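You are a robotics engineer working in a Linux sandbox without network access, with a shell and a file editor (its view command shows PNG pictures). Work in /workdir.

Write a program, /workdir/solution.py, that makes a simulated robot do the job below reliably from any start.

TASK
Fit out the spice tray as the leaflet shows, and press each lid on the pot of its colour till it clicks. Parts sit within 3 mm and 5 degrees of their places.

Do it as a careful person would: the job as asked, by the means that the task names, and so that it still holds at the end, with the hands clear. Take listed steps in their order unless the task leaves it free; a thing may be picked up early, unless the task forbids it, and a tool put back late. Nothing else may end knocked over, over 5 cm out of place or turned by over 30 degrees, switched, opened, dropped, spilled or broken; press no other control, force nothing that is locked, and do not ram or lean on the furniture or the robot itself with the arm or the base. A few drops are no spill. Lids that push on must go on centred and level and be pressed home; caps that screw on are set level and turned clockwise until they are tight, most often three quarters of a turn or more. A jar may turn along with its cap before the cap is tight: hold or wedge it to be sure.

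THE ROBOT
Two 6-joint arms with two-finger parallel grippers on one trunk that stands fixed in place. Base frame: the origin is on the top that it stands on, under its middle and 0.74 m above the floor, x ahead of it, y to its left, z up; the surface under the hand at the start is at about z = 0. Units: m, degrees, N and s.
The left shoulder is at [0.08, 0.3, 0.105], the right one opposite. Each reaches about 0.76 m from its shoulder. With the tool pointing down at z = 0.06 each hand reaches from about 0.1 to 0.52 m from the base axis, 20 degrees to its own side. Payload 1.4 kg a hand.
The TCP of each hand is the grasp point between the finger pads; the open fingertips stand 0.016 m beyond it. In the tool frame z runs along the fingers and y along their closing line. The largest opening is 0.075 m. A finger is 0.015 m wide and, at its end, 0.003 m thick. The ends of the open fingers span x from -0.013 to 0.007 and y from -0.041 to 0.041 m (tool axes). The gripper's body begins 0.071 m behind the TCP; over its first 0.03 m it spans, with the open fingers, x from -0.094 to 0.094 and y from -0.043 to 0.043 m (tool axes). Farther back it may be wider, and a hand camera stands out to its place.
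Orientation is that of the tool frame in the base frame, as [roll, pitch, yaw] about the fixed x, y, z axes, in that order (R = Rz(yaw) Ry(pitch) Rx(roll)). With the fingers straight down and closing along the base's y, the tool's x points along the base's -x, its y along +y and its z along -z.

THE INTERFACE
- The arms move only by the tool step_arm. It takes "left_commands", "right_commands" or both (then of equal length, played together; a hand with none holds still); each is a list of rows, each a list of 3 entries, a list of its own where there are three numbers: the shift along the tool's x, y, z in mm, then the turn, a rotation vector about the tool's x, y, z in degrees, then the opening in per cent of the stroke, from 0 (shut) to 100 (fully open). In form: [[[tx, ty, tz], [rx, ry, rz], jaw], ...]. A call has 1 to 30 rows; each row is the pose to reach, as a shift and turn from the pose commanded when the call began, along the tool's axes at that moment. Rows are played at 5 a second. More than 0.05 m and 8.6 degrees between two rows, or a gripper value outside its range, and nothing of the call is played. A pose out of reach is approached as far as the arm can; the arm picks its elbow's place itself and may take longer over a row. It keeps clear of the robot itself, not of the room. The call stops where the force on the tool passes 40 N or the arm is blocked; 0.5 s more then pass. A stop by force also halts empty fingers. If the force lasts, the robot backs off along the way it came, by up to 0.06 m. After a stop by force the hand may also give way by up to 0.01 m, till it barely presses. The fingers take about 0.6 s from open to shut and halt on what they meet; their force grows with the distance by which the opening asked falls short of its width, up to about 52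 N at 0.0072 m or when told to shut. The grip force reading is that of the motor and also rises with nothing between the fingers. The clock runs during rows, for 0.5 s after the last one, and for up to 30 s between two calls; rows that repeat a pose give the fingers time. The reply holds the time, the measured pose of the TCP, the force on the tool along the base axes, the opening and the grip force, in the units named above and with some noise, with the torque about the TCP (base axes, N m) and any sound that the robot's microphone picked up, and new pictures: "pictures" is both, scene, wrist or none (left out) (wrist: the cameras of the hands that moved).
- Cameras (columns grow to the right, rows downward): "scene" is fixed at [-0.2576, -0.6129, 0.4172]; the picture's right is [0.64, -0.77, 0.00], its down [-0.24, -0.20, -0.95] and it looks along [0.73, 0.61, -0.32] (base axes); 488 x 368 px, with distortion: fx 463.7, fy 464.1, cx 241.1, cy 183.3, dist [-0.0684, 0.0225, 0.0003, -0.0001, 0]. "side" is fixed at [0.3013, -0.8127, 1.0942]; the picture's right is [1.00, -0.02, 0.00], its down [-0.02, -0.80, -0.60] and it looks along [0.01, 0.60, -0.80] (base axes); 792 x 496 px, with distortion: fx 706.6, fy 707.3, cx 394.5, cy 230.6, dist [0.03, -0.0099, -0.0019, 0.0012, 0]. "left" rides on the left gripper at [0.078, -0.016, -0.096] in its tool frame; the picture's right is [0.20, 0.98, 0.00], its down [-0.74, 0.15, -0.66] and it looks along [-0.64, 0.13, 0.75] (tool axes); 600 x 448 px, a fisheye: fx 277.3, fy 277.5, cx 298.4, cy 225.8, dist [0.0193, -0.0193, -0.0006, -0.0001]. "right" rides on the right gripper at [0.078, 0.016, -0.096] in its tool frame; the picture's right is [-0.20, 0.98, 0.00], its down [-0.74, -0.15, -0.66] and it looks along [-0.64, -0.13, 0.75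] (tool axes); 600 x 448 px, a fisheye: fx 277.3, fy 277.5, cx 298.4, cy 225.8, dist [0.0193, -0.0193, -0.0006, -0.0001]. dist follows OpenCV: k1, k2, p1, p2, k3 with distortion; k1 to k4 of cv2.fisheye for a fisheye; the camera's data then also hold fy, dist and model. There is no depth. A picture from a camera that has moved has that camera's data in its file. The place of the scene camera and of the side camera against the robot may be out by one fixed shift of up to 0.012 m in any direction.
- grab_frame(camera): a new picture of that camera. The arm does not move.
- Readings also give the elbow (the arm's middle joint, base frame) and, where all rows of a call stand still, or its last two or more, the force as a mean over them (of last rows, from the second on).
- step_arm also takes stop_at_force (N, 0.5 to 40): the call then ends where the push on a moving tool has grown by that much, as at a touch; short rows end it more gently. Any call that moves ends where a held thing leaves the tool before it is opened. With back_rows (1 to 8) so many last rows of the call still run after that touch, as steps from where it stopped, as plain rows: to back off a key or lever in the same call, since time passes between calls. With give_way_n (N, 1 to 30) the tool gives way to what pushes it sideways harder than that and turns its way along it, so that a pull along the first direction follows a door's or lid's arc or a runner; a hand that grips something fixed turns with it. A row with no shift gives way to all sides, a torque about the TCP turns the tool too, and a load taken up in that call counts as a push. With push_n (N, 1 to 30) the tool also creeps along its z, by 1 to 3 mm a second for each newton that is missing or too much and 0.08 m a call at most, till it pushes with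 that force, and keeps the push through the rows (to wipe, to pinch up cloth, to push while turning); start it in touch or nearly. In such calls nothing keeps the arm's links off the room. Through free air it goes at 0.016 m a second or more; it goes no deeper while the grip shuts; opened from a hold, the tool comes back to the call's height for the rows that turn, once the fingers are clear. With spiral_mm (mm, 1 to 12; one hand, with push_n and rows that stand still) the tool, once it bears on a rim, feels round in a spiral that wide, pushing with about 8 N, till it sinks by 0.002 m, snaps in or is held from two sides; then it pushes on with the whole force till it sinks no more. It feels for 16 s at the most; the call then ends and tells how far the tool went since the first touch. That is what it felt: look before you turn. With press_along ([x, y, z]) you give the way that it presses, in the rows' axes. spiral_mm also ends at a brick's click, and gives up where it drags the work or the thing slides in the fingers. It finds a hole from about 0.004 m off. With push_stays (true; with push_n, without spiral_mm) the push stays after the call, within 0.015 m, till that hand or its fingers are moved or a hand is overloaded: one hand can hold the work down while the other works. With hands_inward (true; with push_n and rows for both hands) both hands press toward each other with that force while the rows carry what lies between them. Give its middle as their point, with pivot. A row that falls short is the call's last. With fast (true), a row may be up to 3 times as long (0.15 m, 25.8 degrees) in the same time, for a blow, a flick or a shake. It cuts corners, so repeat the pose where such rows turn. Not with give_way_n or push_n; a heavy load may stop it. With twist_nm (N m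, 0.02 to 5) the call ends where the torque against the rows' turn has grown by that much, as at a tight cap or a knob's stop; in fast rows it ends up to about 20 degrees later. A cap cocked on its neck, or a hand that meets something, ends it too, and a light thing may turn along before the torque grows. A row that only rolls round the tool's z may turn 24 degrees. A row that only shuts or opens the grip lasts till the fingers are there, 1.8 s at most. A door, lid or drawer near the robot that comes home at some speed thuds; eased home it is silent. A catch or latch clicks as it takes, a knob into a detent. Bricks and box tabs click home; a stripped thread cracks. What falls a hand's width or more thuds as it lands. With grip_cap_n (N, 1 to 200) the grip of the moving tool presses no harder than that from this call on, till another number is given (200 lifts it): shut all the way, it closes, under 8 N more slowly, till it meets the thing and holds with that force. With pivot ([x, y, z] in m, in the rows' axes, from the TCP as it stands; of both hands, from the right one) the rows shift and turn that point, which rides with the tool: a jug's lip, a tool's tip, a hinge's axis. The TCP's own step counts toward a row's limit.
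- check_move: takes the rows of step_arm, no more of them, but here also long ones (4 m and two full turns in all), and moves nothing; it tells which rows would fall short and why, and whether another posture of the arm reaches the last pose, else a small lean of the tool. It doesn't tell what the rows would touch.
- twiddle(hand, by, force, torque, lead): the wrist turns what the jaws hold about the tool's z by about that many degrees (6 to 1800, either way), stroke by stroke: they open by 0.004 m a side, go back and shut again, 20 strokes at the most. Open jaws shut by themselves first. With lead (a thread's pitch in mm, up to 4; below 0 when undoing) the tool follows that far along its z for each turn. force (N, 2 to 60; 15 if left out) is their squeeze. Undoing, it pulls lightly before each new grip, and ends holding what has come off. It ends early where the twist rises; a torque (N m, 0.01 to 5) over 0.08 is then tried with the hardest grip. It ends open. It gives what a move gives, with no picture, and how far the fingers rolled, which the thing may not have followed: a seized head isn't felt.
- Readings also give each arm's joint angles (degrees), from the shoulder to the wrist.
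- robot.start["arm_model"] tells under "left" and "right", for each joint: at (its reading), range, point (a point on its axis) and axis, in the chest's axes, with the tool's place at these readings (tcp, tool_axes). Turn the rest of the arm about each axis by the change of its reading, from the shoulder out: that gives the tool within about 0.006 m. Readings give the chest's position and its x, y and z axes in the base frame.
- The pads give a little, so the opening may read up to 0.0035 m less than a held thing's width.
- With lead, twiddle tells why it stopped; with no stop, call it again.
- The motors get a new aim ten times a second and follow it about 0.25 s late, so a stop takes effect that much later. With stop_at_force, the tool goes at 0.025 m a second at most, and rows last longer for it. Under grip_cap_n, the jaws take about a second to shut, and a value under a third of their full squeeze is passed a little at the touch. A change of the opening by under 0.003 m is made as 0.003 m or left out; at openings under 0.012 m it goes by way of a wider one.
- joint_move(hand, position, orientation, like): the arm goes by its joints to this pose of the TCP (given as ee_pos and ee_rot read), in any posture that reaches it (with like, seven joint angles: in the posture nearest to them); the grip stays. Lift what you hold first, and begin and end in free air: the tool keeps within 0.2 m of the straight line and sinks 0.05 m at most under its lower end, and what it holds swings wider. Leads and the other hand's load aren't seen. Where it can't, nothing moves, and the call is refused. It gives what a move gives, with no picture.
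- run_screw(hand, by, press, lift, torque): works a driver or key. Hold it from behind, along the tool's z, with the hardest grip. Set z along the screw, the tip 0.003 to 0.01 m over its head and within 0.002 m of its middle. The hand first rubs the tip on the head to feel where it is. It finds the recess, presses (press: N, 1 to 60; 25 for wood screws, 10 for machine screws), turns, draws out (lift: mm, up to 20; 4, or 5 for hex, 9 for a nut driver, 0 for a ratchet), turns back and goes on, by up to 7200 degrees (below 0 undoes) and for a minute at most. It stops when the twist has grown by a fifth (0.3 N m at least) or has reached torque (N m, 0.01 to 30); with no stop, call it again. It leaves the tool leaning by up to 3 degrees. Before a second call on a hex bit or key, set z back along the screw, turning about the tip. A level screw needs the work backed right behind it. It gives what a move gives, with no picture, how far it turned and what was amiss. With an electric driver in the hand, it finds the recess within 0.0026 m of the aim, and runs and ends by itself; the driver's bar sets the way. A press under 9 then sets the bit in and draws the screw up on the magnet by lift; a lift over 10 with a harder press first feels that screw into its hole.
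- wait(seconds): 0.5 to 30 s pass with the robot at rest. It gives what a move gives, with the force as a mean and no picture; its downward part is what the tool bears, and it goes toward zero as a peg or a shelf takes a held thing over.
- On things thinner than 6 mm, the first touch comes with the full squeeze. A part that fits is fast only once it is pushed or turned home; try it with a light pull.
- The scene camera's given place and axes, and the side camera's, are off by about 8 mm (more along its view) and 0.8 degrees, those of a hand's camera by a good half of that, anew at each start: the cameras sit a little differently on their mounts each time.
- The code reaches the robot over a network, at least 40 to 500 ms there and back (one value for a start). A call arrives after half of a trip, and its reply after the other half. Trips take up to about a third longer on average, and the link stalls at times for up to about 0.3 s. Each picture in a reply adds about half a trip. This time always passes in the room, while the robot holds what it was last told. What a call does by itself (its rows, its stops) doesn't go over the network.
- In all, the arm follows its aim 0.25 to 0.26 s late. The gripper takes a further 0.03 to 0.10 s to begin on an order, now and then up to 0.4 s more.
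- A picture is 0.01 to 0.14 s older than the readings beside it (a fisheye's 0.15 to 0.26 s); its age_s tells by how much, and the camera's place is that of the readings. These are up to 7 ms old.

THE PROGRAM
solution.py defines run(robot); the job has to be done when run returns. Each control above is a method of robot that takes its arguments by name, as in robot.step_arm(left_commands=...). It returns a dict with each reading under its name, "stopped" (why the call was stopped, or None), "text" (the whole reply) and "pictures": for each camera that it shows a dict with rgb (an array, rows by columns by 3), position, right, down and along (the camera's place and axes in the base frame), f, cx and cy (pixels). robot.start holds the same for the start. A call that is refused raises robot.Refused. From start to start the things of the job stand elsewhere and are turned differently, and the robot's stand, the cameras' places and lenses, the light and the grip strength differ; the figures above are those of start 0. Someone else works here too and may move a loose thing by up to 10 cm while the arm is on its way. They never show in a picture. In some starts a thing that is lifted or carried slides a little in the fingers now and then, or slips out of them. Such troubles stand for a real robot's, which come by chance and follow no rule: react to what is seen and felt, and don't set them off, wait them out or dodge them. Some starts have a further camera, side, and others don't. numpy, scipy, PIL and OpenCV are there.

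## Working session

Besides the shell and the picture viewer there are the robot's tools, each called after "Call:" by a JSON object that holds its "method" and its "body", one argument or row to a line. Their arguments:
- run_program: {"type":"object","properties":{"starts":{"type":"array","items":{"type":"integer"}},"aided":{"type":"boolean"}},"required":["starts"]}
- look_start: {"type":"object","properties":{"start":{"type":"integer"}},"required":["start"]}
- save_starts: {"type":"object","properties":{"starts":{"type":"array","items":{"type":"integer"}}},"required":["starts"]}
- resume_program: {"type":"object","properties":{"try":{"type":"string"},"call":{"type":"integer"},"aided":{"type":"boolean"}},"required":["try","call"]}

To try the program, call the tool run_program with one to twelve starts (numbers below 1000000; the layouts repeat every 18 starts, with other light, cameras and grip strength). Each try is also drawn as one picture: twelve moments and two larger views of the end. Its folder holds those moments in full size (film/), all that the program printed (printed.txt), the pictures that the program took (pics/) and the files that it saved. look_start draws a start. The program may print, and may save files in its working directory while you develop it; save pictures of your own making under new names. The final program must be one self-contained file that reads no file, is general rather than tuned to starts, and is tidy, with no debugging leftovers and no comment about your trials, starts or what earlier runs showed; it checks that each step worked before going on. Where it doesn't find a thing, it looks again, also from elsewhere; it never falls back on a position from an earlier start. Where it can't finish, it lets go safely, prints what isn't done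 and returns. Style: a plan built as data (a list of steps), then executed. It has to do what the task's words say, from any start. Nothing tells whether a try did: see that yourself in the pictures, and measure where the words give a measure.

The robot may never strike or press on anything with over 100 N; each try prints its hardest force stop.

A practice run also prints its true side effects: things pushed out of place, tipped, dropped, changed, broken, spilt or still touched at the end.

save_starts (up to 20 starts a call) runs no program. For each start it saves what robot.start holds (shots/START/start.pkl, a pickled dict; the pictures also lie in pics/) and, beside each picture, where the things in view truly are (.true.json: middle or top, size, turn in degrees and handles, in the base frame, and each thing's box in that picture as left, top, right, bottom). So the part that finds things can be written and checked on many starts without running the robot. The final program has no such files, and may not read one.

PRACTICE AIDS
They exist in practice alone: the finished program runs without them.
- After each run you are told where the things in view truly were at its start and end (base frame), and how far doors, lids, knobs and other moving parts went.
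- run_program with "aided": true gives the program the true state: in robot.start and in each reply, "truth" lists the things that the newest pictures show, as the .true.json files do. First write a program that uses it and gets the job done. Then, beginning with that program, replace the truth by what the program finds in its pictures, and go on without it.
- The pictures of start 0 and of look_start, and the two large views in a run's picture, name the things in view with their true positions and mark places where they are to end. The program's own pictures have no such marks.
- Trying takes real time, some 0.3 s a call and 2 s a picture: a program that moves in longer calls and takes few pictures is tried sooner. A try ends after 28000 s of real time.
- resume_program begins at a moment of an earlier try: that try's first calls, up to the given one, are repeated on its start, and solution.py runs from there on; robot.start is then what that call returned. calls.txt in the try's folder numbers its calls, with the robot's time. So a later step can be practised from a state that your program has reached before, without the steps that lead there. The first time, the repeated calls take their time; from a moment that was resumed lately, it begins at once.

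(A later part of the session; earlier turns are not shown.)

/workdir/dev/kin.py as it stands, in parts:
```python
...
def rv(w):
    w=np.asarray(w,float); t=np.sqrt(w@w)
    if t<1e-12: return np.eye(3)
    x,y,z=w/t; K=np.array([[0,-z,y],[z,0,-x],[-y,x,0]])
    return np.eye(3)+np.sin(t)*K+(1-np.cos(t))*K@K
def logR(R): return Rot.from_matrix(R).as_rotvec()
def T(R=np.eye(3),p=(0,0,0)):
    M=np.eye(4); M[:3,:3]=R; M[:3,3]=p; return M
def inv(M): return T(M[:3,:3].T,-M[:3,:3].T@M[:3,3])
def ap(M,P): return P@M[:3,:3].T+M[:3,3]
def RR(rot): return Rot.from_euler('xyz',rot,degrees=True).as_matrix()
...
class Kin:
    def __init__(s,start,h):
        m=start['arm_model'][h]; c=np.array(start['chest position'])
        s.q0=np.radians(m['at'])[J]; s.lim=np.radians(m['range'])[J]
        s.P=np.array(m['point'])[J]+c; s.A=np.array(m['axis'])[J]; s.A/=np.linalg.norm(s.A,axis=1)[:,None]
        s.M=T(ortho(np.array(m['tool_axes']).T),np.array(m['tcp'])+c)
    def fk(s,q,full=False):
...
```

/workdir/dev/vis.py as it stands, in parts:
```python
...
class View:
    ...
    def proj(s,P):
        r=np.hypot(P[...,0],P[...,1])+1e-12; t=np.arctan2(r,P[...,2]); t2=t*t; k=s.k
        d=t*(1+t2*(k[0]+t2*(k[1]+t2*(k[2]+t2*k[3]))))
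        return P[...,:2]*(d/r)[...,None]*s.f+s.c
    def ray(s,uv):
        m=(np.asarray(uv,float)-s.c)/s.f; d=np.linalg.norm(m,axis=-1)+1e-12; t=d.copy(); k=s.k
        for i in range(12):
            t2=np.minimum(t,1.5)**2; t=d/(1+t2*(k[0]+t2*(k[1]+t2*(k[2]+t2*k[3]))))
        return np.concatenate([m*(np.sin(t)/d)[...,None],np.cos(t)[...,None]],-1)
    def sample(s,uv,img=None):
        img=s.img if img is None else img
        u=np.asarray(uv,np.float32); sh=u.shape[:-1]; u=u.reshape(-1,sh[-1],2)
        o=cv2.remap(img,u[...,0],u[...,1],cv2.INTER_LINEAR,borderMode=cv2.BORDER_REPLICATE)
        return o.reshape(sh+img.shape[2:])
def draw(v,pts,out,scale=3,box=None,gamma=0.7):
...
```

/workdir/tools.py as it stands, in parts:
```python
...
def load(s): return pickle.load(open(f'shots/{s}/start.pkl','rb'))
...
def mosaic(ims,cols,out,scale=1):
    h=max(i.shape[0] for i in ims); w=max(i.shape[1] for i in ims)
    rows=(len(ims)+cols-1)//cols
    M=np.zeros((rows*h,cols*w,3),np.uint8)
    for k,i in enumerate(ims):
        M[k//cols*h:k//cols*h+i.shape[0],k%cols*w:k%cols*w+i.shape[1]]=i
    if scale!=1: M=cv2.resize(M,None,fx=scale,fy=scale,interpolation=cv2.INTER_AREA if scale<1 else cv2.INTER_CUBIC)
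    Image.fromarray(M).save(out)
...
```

View /tmp/a.png

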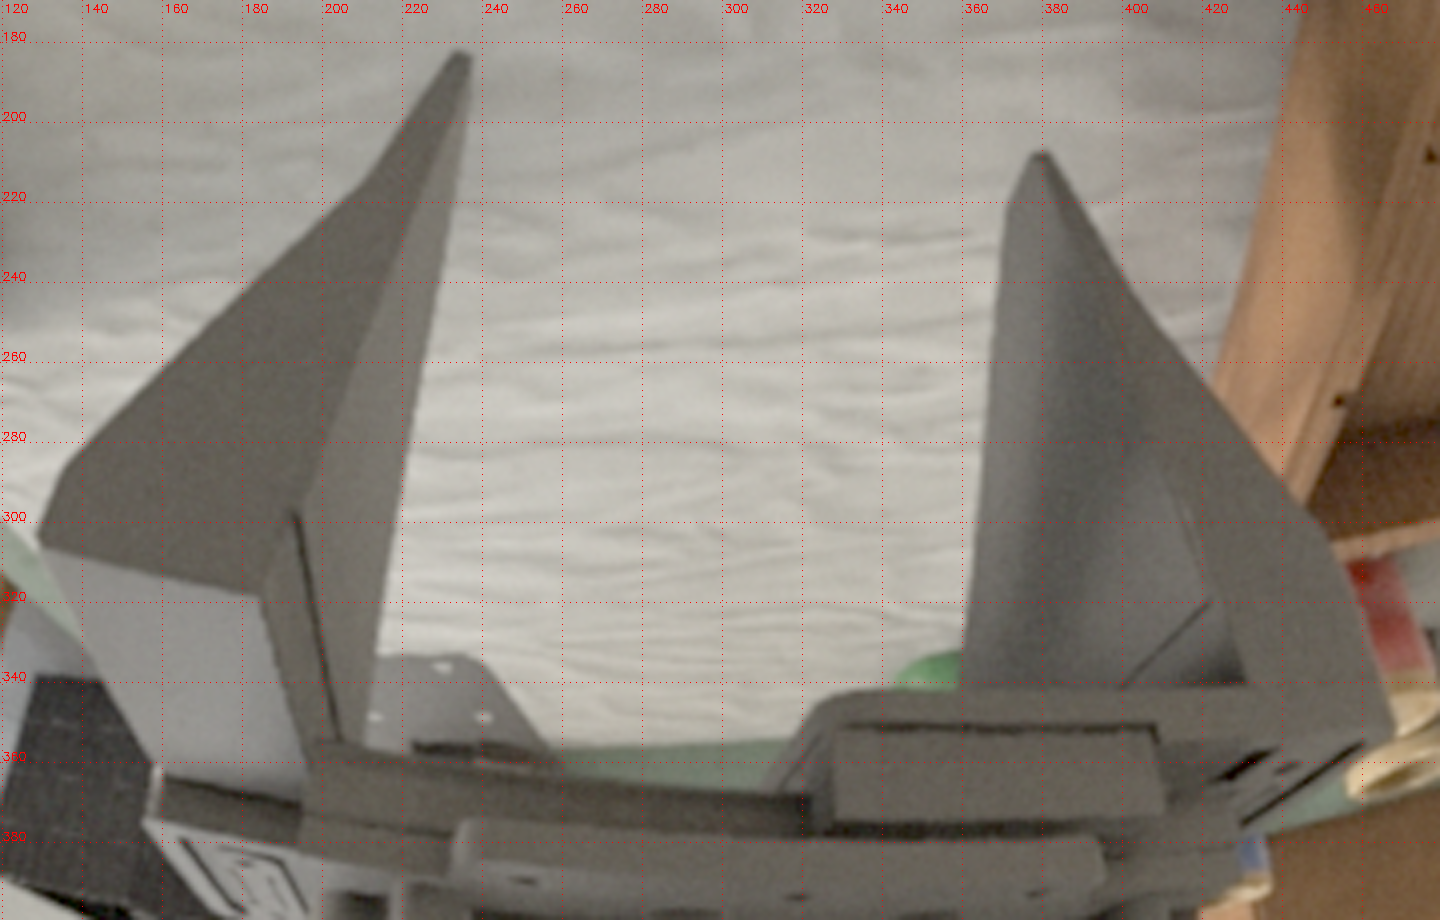

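```bash
cd /workdir; cat > dev/fingerba.py <<'EOF'
import sys; sys.path.insert(0,'dev'); sys.path.insert(0,'.')
from vis import *; from tools import *
from scipy.optimize import least_squares
np.set_printoptions(precision=2,suppress=True,linewidth=200)
L=log('005')
def M0(h,r,v): return inv(T(RR(r[h+'_ee_rot']),r[h+'_ee_pos']))@v.C
D=[]  # view, width, mount id, nominal mount
for k,(h,idx) in enumerate((('left',(4,5,6,7)),('right',(27,28,29,30)))):
    for i in idx:
        v=View(L[i][3]['pictures'][h]); D.append((v,L[i][3][h+'_gripper_width'],k))
MN=[]
for s in range(18):
    st=load(s)
    for h in ('left','right'):
        v=View(st['pictures'][h]); D.append((v,0.075,len(MN))); MN.append(M0(h,st,v))
for h in (0,1):
    m=np.array(MN[h::2]); print('nominal',m[:,:3,3].mean(0)*1000,m[:,:3,3].std(0)*1000,np.degrees(np.std([logR(a[:3,:3].T@m[0][:3,:3]) for a in m],0)))
def mount(k,x): return T(rv(x[3:])@MN[k][:3,:3],MN[k][:3,3]+x[:3])
v=D[0][0]
tips=np.array([[6.5,-38.7,16],[6.5,38.7,16]])/1e3
x=least_squares(lambda x:(v.proj(ap(inv(mount(0,np.r_[x,0,0,0])),tips))-[[235,182.5],[379.7,207.2]]).ravel(),np.zeros(3)).x; print(x*1000)
M=mount(0,np.r_[x,0,0,0])
def back(uv,ax,val):
    d=M[:3,:3]@v.ray(uv); return (M[:3,3]+d*(val/1e3-M[ax,3])/d[ax])*1e3
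lines=[]
for s,outer,inner in ((-1,[(232.5,182.5),(211,215),(136,286),(129,304)],[(237.3,183),(236,195),(211,355)]),(1,[(381.5,207.5),(401,241),(449,300),(468,350)],[(378,207.3),(371,221),(360,338)])):
    a=np.array([back(u,0,6.5) for u in outer]); b=np.array([back(u,1,s*37.5) for u in inner])
    V=np.r_[a[::-1],b]; V[:,1]=s*V[:,1]-37.5; lines.append(V); print(V)
V0=np.array(lines)/1e3
FR=np.concatenate([np.c_[np.full(n,i),(np.arange(n)+.5)/n*(1-2*m)+m] for i,(n,m) in enumerate([(8,.1),(18,.05),(12,.08),(2,.2),(5,.1),(22,.03)])])
def pts(V,w):
    P=[];Dd=[]
    for s,Vs in zip((-1,1),V):
        U=Vs*[1,s,1]+[0,s*w/2,0]; i=FR[:,0].astype(int); P.append(U[i]+(U[i+1]-U[i])*FR[:,1:]); Dd.append((U[i+1]-U[i])*-s)
    Dd=np.concatenate(Dd); return np.concatenate(P),Dd/np.linalg.norm(Dd,axis=1)[:,None]
def frame(v,X,P,Dd):
    uv=v.proj(ap(X,P)); t=v.proj(ap(X,P+1e-4*Dd))-uv; t/=np.linalg.norm(t,axis=1)[:,None]; return uv,t,np.c_[t[:,1],-t[:,0]]
def gm(v):
    ref=np.median(v.img[425:445,270:330].reshape(-1,3),0); im=v.img/ref*ref.mean(); l=im.mean(2)
    return (np.exp(-((im.max(2)-im.min(2))/(3+.1*l))**2)*np.clip((3.0*ref.mean()-l)/ref.mean(),0,1)).astype(np.float32)
X=np.zeros((36,6)); g=np.arange(-12,12.1,1.5)/1e3; G=np.stack(np.meshgrid(g,g,g),-1).reshape(-1,3)
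for v,w,k in D[8:]:
    P,Dd=pts(V0,w); uv,t,n=frame(v,inv(MN[k]),P,Dd); U=v.proj((P[None]-G[:,None]-MN[k][:3,3])@MN[k][:3,:3]); F=gm(v)
    sc=(v.sample(U-2.5*n,F)-v.sample(U+2.5*n,F)).mean(1); X[k,:3]=G[sc.argmax()]
V=V0.copy()
for rng in (4,3,2,2,1.5):
    OB=[]
    for v,w,k in D:
        P,Dd=pts(V,w); uv,t,n=frame(v,inv(mount(k,X[k])),P,Dd)
        s=np.arange(-rng-1,rng+1.01,.25); g=uv[:,None]+s[None,:,None]*n[:,None]; pr=sum(v.sample(g+a*t[:,None]) for a in (-1,0,1))/3
        gr=np.linalg.norm(pr[:,4:]-pr[:,:-4],axis=2); s=s[2:-2]
        kk=np.clip((gr*np.exp(-.5*(s/rng)**2)).argmax(1),1,len(s)-2); i=np.arange(len(kk)); y0,y1,y2=gr[i,kk-1],gr[i,kk],gr[i,kk+1]
        off=s[kk]+.25*np.clip(.5*(y0-y2)/np.minimum(y0-2*y1+y2,-1e-6),-2,2)
        wt=np.clip((y1-3)/10,0,1)
        if w<.03: wt*=np.tile(FR[:,0]<3,2)
        OB.append((uv+off[:,None]*n,n,wt))
    def res(z):
        V=z[:V0.size].reshape(V0.shape); Xs=z[V0.size:].reshape(-1,6); out=[]
        for j,((v,w,k),(ob,n,wt)) in enumerate(zip(D,OB)):
            r=((ob-v.proj(ap(inv(mount(k,Xs[k])),pts(V,w)[0])))*n).sum(1); out.append(r)
        return np.concatenate(out)
    z=np.r_[V.ravel(),X.ravel()]; z0=np.r_[V0.ravel(),np.zeros(216)]; sg=np.r_[np.full(V0.size,.003),np.tile([.004]*3+[.008]*3,36)]
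    S=sg[:V0.size].reshape(V0.shape); S[:,3:5,2]=.0001; S[:,3:5,0]=.0002; z0[:V0.size].reshape(V0.shape)[:,3:5,2]=.016; z0[:V0.size].reshape(V0.shape)[:,3:5,0]=.0065
    S[:,4,1]=.0002; z0[:V0.size].reshape(V0.shape)[:,4,1]=0
    wt=np.concatenate([o[2]*(4 if j<8 else 1) for j,o in enumerate(OB)]); r=res(z); Jm=np.zeros((len(r),len(z)))
    for j in range(V0.size): e=z.copy(); e[j]+=1e-6; Jm[:,j]=(res(e)-r)/1e-6
    kk=np.concatenate([np.full(len(o[2]),d[2]) for o,d in zip(OB,D)])
    for j in range(6):
        e=z.copy(); e[V0.size+j::6]+=1e-6; Jm[np.arange(len(r)),V0.size+6*kk+j]=(res(e)-r)/1e-6
    d=np.zeros(len(z))
    for it in range(8):
        rr=r+Jm@d; ww=wt/(1+(rr/(.3*rng/1.5))**2)/.4**2
        d=np.linalg.solve(Jm.T@(Jm*ww[:,None])+np.diag(sg**-2.),-Jm.T@(ww*r)-(z-z0)/sg**2)
    z+=d; V=z[:V0.size].reshape(V0.shape); X=z[V0.size:].reshape(-1,6); r=res(z); print(rng,np.median(abs(r[wt>.7])),np.mean(abs(r[wt>.7])<.7))
print(np.round(V*1000,2).tolist()); Y=np.c_[X[:,:3]*1000,np.degrees(X[:,3:])]; print(Y[:8]); print(Y[::2].mean(0),Y[1::2].mean(0),Y.std(0))
pickle.dump((V,X),open('dev/fing.pkl','wb'))
mosaic([draw(v,[(v.proj(ap(inv(mount(k,X[k])),pts(V,w)[0])),(0,255,0))],None,2,(110,160,500,380),.5) for v,w,k in [D[i] for i in (0,2,5,11,21,30)]],2,'/tmp/a.png')
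EOF
python3 dev/fingerba.py
```

```text
nominal [ 78.18 -16.17 -96.93] [0.27 0.2  0.95] [0.06 0.05 0.06]
nominal [ 78.09  16.06 -97.17] [0.9  0.61 0.42] [0.06 0.05 0.04]
[ 6.05 -6.28 -3.46]
[[  6.5   24.   -60.2 ]
 [  6.5   24.16 -52.87]
 [  6.5    6.77 -11.36]
 [  6.5    2.41  15.54]
 [  6.41   0.    15.88]
 [ -0.28   0.    14.77]
 [-41.67   0.   -53.24]]
[[  6.5   23.08 -66.99]
 [  6.5   22.12 -42.65]
 [  6.5    6.77  -9.03]
 [  6.5    2.37  16.19]
 [  6.66   0.    15.5 ]
 [ -3.71   0.    16.08]
 [-42.46   0.   -35.82]]
4 0.271790574835717 0.8214020312112955
3 0.22542514457738028 0.8461007591442374
2 0.20591792171800344 0.8468468468468469
2 0.19285996822580467 0.8546672828096118
1.5 0.17494566806132386 0.8584795321637427
[[[5.01, 25.64, -58.01], [9.67, 21.23, -51.54], [8.92, 6.59, -14.3], [6.65, 2.85, 16.0], [6.21, 0.14, 15.98], [-6.11, -0.3, 14.18], [-53.69, 1.93, -42.85]], [[4.01, 26.29, -65.71], [7.59, 22.8, -49.08], [7.42, 7.27, -11.84], [6.79, 2.73, 15.99], [6.25, 0.09, 16.02], [-5.7, -0.32, 15.12], [-46.88, 1.96, -31.85]]]
[[  6.01  -4.6   -5.47   0.64   0.48   0.44]
 [  5.     2.7   -0.89  -0.09   0.3   -0.8 ]
 [  2.05   0.26   0.81   0.14   0.47   0.43]
 [ -1.63   2.06  -0.88  -0.83   0.18  -0.17]
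 [  2.13  -3.16   1.32   0.41  -0.11   0.44]
 [ -3.8   -3.     9.11  -0.24   0.35  -0.04]
 [  4.58   0.65 -15.04  -0.07  -0.12  -0.24]
 [  5.71   1.3   -4.79  -0.1    0.    -0.27]]
[ 2.79  0.85 -0.86  0.33  0.19  0.18] [ 1.45 -0.32  0.58 -0.28 -0.13 -0.15] [3.61 2.55 4.8  0.4  0.39 0.35]
```

View /tmp/a.png

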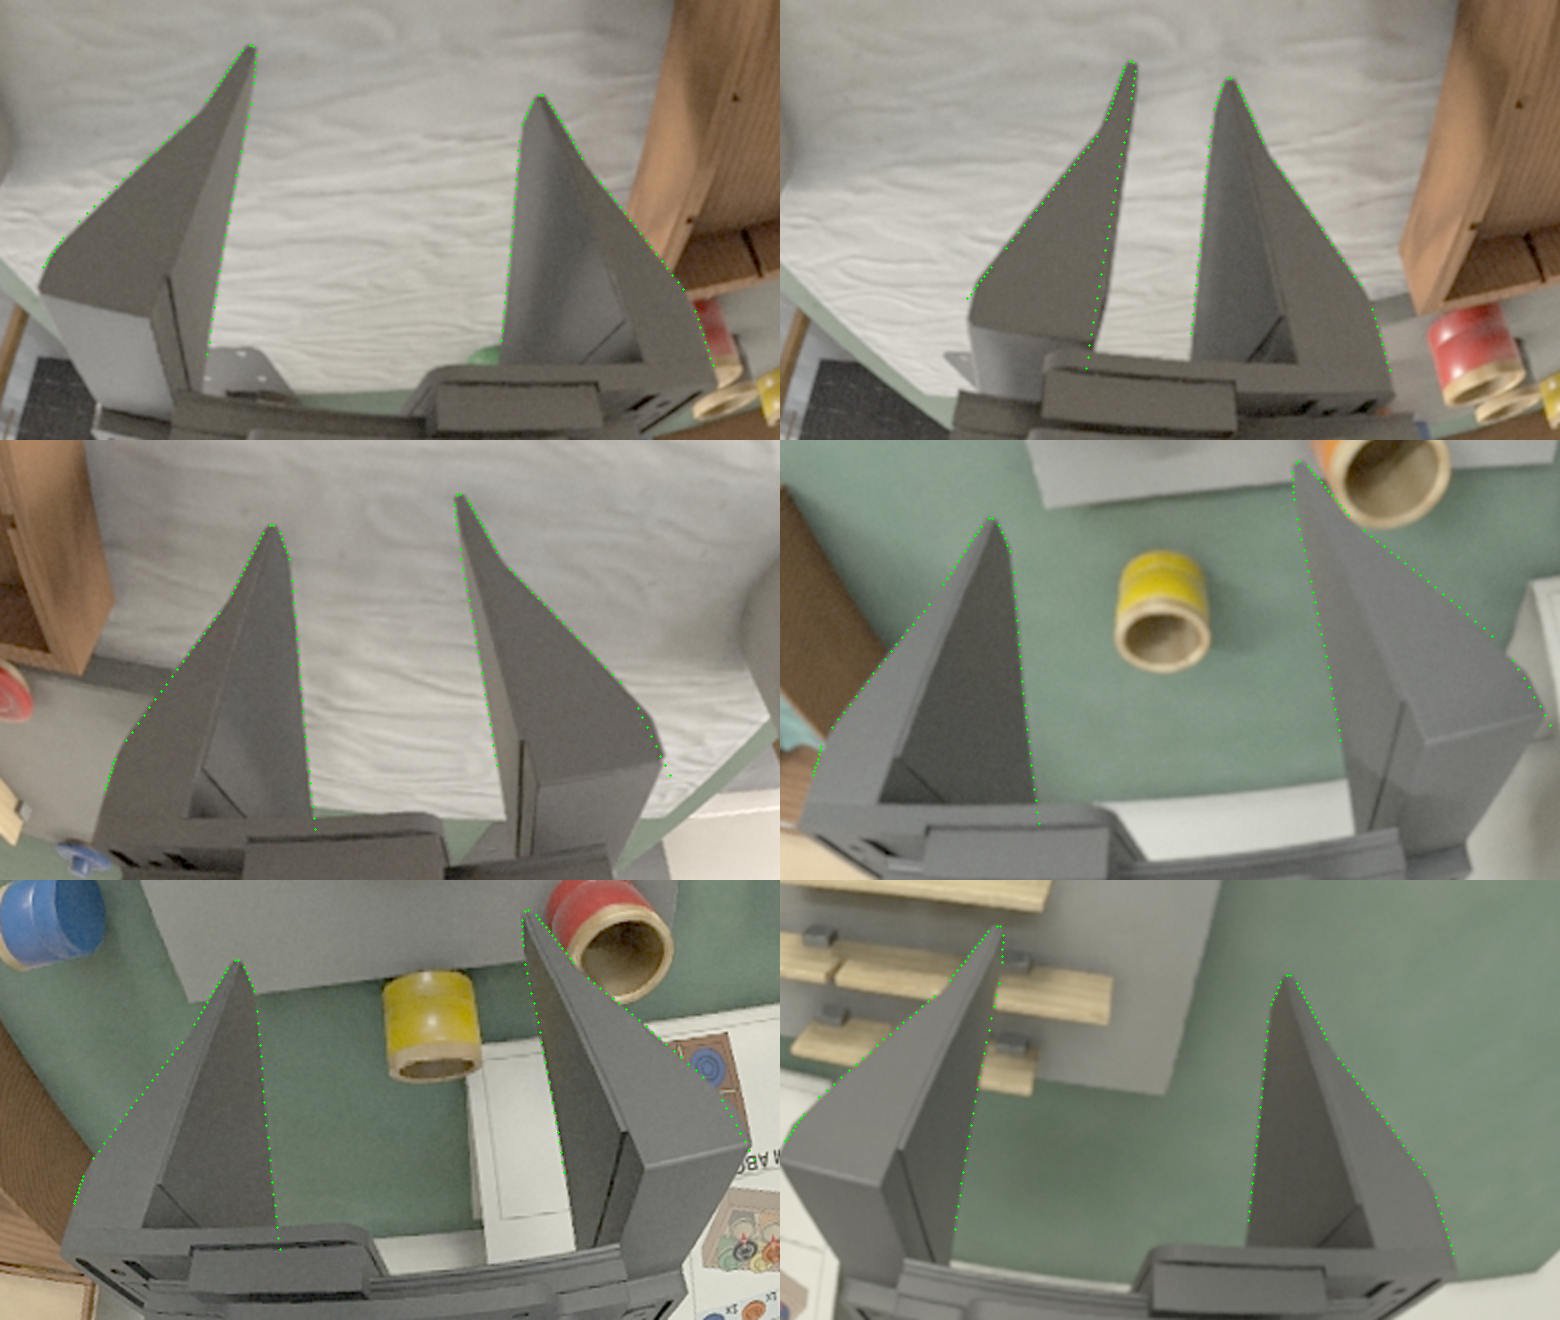

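```bash
cd /workdir; python3 - <<'EOF'
s=open('dev/fingerba.py').read()
s=s.replace("def pts(V,w):\n","def pts(V,w,k):\n    if k%2: V=V[::-1]\n")
s=s.replace("pts(V0,w)","pts(V0,w,k)").replace("pts(V,w)","pts(V,w,k)")
s=s.replace("np.arange(-12,12.1,1.5)","np.arange(-15,15.1,1.25)").replace("for rng in (4,3,2,2,1.5)","for rng in (4,3,3,2,2,2,1.5,1.5)")
s=s.replace("[.004]*3+[.008]*3","[.005]*3+[.008]*3")
s=s.replace("print(Y[:8]);","print(np.c_[Y[::2],Y[1::2]]);")
open('dev/fingerba.py','w').write(s)
EOF
python3 dev/fingerba.py | tail -n +18
```

```text
4 0.21424582535136993 0.8664235240483246
3 0.16213179452487664 0.9092960288808665
3 0.16734757300470018 0.9076505205975555
2 0.1594465597225895 0.9083428571428571
2 0.16094937806263832 0.9075553526592103
2 0.159386999864375 0.9050777676120768
1.5 0.15581473990397313 0.9069393382352942
1.5 0.1596482675437112 0.9086737035337311
[[[8.85, 24.07, -60.41], [9.1, 23.94, -55.18], [9.16, 7.04, -14.6], [6.71, 2.93, 16.05], [6.33, 0.05, 16.0], [-8.94, -0.22, 10.68], [-54.4, 2.58, -42.1]], [[5.82, 24.41, -66.62], [9.58, 20.67, -50.45], [9.65, 5.38, -14.4], [6.67, 2.95, 16.02], [6.21, 0.08, 15.94], [-5.57, -0.3, 14.74], [-46.68, 1.82, -32.06]]]
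[[  6.64  -6.26  -4.97   0.01   0.19   0.22   4.37   3.01  -1.35  -0.06   0.64  -0.71]
 [  2.41  -1.17   0.76  -0.27   0.32   0.12  -1.37   3.21  -0.44  -0.44   0.01  -0.02]
 [  2.66  -3.88   1.15   0.17  -0.23   0.39  -3.88  -2.17   8.95  -0.08   0.39   0.15]
 [  5.04  -0.02 -15.22  -0.31  -0.2   -0.27   5.58   1.7   -4.94  -0.03   0.07  -0.21]
 [  1.57   0.32   3.82  -0.13  -0.54   0.44   8.85  -1.82 -10.94  -0.2   -0.11  -0.16]
 [  5.79  -0.35  -0.76   0.14   0.86  -0.16   0.81  -2.25   5.98  -0.27  -0.41  -0.47]
 [ -0.05   0.16   3.85  -0.15   0.31   0.3    5.34  -1.6   -7.3   -0.1   -0.08  -0.24]
 [  5.21  -2.24  -1.36   0.46  -0.09   0.02   0.26  -2.57   2.66  -0.33   0.18   0.16]
 [  5.65   1.04  -2.1   -0.05  -0.27   0.24  -3.17   0.21   4.77   0.23  -0.34   0.54]
 [  3.66   4.84  -3.11  -0.32   0.27  -0.11   1.78  -1.02   0.8   -0.62  -0.12   0.11]
 [  1.53  -4.23  -0.95   0.01   0.38   0.     3.02   3.68   0.9   -0.2   -0.21  -0.35]
 [  9.35   2.5   -4.98   0.16  -0.17  -0.15   0.43   1.69   1.85  -0.16  -0.15  -0.34]
 [  7.    -0.52   0.13   0.27   0.31   0.04   5.48   2.57   2.21   0.62   0.06   0.08]
 [ -0.31   2.36   4.21  -0.42   0.02  -0.33  -3.89  -0.19   7.37  -0.42   0.04   0.05]
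 [  5.89   0.01   5.88  -0.17   0.28   0.39   2.56  -1.    -2.69  -0.29   0.61   0.15]
 [ -2.37   1.56   0.41  -0.11  -0.43  -0.29  -4.95   1.93   2.22  -0.15  -0.45  -0.44]
 [  0.04   0.39   2.56   0.11  -0.48   0.02   3.05   1.83  -3.03  -0.15   0.11   0.04]
 [ -0.85   1.    -5.46  -0.2    0.26  -0.43  -1.89  -3.1    0.83  -0.03  -0.23   0.55]]
[ 3.27 -0.25 -0.9  -0.04  0.04  0.02] [ 1.24  0.23  0.44 -0.15  0.   -0.06] [3.63 2.39 4.85 0.25 0.33 0.3 ]
```

```bash
cd /workdir; df -h . | tail -1
mkdir -p src; cat > src/a_geometry.py <<'EOF'
"""Fit out the spice tray: dividers, pots and lids, in the order of the leaflet.

The hands' cameras find every part by fitting solid models to the pictures.  Each
camera is calibrated against its own fingertips and each arm against the tray, and
the last centimetres of every move are steered by what the camera shows.
Lengths are in metres and angles in radians unless a name or a comment says otherwise.
"""
from dataclasses import dataclass, field

import cv2
import numpy as np
from scipy.optimize import least_squares
from scipy.spatial.transform import Rotation

MM = 1e-3
DEG = np.pi / 180
X, Y, Z = np.eye(3)


class Setback(Exception):
    """A step did not work out; it may be tried again."""


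# ---------------------------------------------------------------- poses
# A pose is a 4 x 4 matrix.  All helpers also take stacks of them.

def norm(v):
    return np.linalg.norm(v, axis=-1)


def unit(v):
    return v / (norm(v)[..., None] + 1e-12)


def dot(a, b):
    return (a * b).sum(-1)


def shift(offset):
    offset = np.asarray(offset, float)
    pose = np.zeros(offset.shape[:-1] + (4, 4)) + np.eye(4)
    pose[..., :3, 3] = offset
    return pose


def turn(axis, angle, centre=(0, 0, 0)):
    """The turn by an angle about the line through a centre."""
    vector = np.asarray(axis) * np.asarray(angle, float)[..., None]
    pose = np.zeros(vector.shape[:-1] + (4, 4)) + np.eye(4)
    matrices = Rotation.from_rotvec(vector.reshape(-1, 3)).as_matrix()
    pose[..., :3, :3] = matrices.reshape(vector.shape + (3,))
    return shift(centre) @ pose @ shift(-np.asarray(centre))


def inverse(pose):
    return np.linalg.inv(pose)


def origin(pose):
    return pose[..., :3, 3]


def rotate(pose, vector):
    return (pose[..., :3, :3] @ np.asarray(vector, float)[..., None])[..., 0]


def carry(pose, points):
    """Points (n x 3) of a pose's frame, in the outer frame."""
    return points @ np.swapaxes(pose[..., :3, :3], -1, -2) + origin(pose)[..., None, :]


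def frame(axes, position):
    pose = shift(position)
    pose[:3, :3] = Rotation.from_matrix(axes).as_matrix()
    return pose


def from_step(step):
    """The pose for a shift and a rotation vector, six numbers in all."""
    return shift(step[:3]) @ turn(step[3:], 1.0)


def to_step(pose):
    return np.r_[origin(pose), Rotation.from_matrix(pose[:3, :3]).as_rotvec()]


def blend(start, end, share):
    """The pose a share of the straight way from start to end."""
    return start @ from_step(share * to_step(inverse(start) @ end))


def angle_about(axis, a, b):
    return np.arctan2(dot(axis, np.cross(a, b)), dot(a, b) - dot(a, axis) * dot(b, axis))


def tilt_of(pose):
    return np.arccos(np.clip(pose[..., 2, 2], -1, 1))


def heading(vector):
    return np.arctan2(vector[..., 1], vector[..., 0])


def grid(*axes):
    """All combinations of the given values, as one flat array for each argument."""
    return [a.ravel() for a in np.meshgrid(*axes, indexing="ij")]


FINGERS_DOWN = turn(Y, np.pi)


# ---------------------------------------------------------------- kinematics

class Chain:
    """Closed-form kinematics of an arm: a swivel, three parallel hinges and a wrist."""

    def __init__(self, start, side):
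        model = start["arm_model"][side]
        chest = frame(np.array(start["chest axes"]).T, start["chest position"])
        used = [i for i, (low, high) in enumerate(model["range"]) if high > low]
        self.rest = np.radians(model["at"])[used]
        self.range = np.radians(model["range"])[used]
        self.points = carry(chest, np.array(model["point"])[used])
        self.axes = unit(rotate(chest, np.array(model["axis"])[used]))
        self.tool = chest @ frame(np.array(model["tool_axes"]).T, model["tcp"])
        self.base = self.points[0] * [1, 1, 0]
        self.wrist = self.points[4] + self.axes[4] * dot(self.points[5] - self.points[4],
                                                         self.axes[4])

    def link(self, joints, count):
        """How the part of the arm behind so many joints has moved from its rest."""
        pose = np.eye(4)
        for i in range(count):
            pose = pose @ turn(self.axes[i], joints[..., i] - self.rest[i], self.points[i])
        return pose

    def forward(self, joints):
        return self.link(joints, 6) @ self.tool

    def solve(self, pose):
        """The joint angles for a pose; beyond reach, the elbow's are out of range."""
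        swivel, hinge, _, _, bend, roll = self.axes
        shoulder, elbow, cuff = self.points[1:4]
        motion = pose @ inverse(self.tool)
        wrist = rotate(motion, self.wrist) + origin(motion)
        first = angle_about(swivel, self.wrist - self.base, wrist - self.base)
        motion = turn(swivel, -first, self.base) @ motion
        wrist = rotate(motion, self.wrist) + origin(motion)
        pointing = rotate(motion, roll)
        fifth = (np.arcsin(np.clip(dot(pointing, hinge), -1, 1)) - np.arcsin(dot(roll, hinge))
                 ) * np.sign(dot(np.cross(bend, roll), hinge))
        pitch = angle_about(hinge, roll, pointing)
        sixth = angle_about(roll, rotate(inverse(motion), hinge), rotate(turn(bend, -fifth), hinge))
        span = wrist - rotate(turn(hinge, pitch), self.wrist - cuff) - shoulder
        upper, fore = elbow - shoulder, cuff - elbow
        cosine = (norm(span) ** 2 - norm(upper) ** 2 - norm(fore) ** 2) / (
            2 * norm(upper) * norm(fore))
        third = np.arccos(np.clip(cosine, -1, 1)) - angle_about(hinge, upper, fore)
        second = angle_about(hinge, upper + rotate(turn(hinge, third), fore), span)
        fourth = pitch - second - third
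        third = np.where(abs(cosine) < 1, third, -np.pi)
        return self.rest + np.stack([first, second, third, fourth, fifth, sixth], -1)

    def margin(self, joints):
        """How far the nearest joint is from its end."""
        return np.minimum(joints - self.range[:, 0], self.range[:, 1] - joints).min(-1)


EOF
cat > /tmp/t.py <<'EOF'
import sys; sys.path.insert(0,'src'); sys.path.insert(0,'.')
from a_geometry import *; from tools import load
import time
for h in ('left','right'):
    c=Chain(load(5),h); rng=np.random.default_rng(0)
    q=np.radians(rng.uniform([-70,-20,0,30,0,30,-110],[70,60,0,130,85,150,110],(4000,7)))[:,[0,1,3,4,5,6]]
    G=c.forward(q); t=time.time(); q2=c.solve(G); t=time.time()-t; e=abs(q2-q).max(1)
    print(t,np.percentile(e,[50,90,99,100])/DEG, np.percentile(norm(origin(c.forward(q2))-origin(G)),[50,90,99])/MM); print(np.degrees(q[e>.01][:3]).round())
    t=time.time(); [c.solve(G[0]) for i in range(100)]; print((time.time()-t)/100)
EOF
python3 /tmp/t.py
```

```text
/dev/vda        252G  1.6G   80G   2% /
0.006157875061035156 [1.84664939e-02 4.59171483e-02 9.47649810e-02 3.13923533e+02] [0.06200452 0.10203251 0.11347057]
[[-38. -19.  35.   8. 114.  80.]
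 [-48. -14.  30.   2.  41.  45.]
 [  2. -15.  31.   6. 126. -16.]]
0.00023587465286254884
0.0054531097412109375 [7.85251537e-03 2.00520581e-02 4.72828092e-02 3.13664092e+02] [0.02811418 0.04327746 0.05512533]
[[-38. -19.  35.   8. 114.  80.]
 [-48. -14.  30.   2.  41.  45.]
 [-26. -20.  33.  84.  50. -10.]]
0.000229949951171875
```

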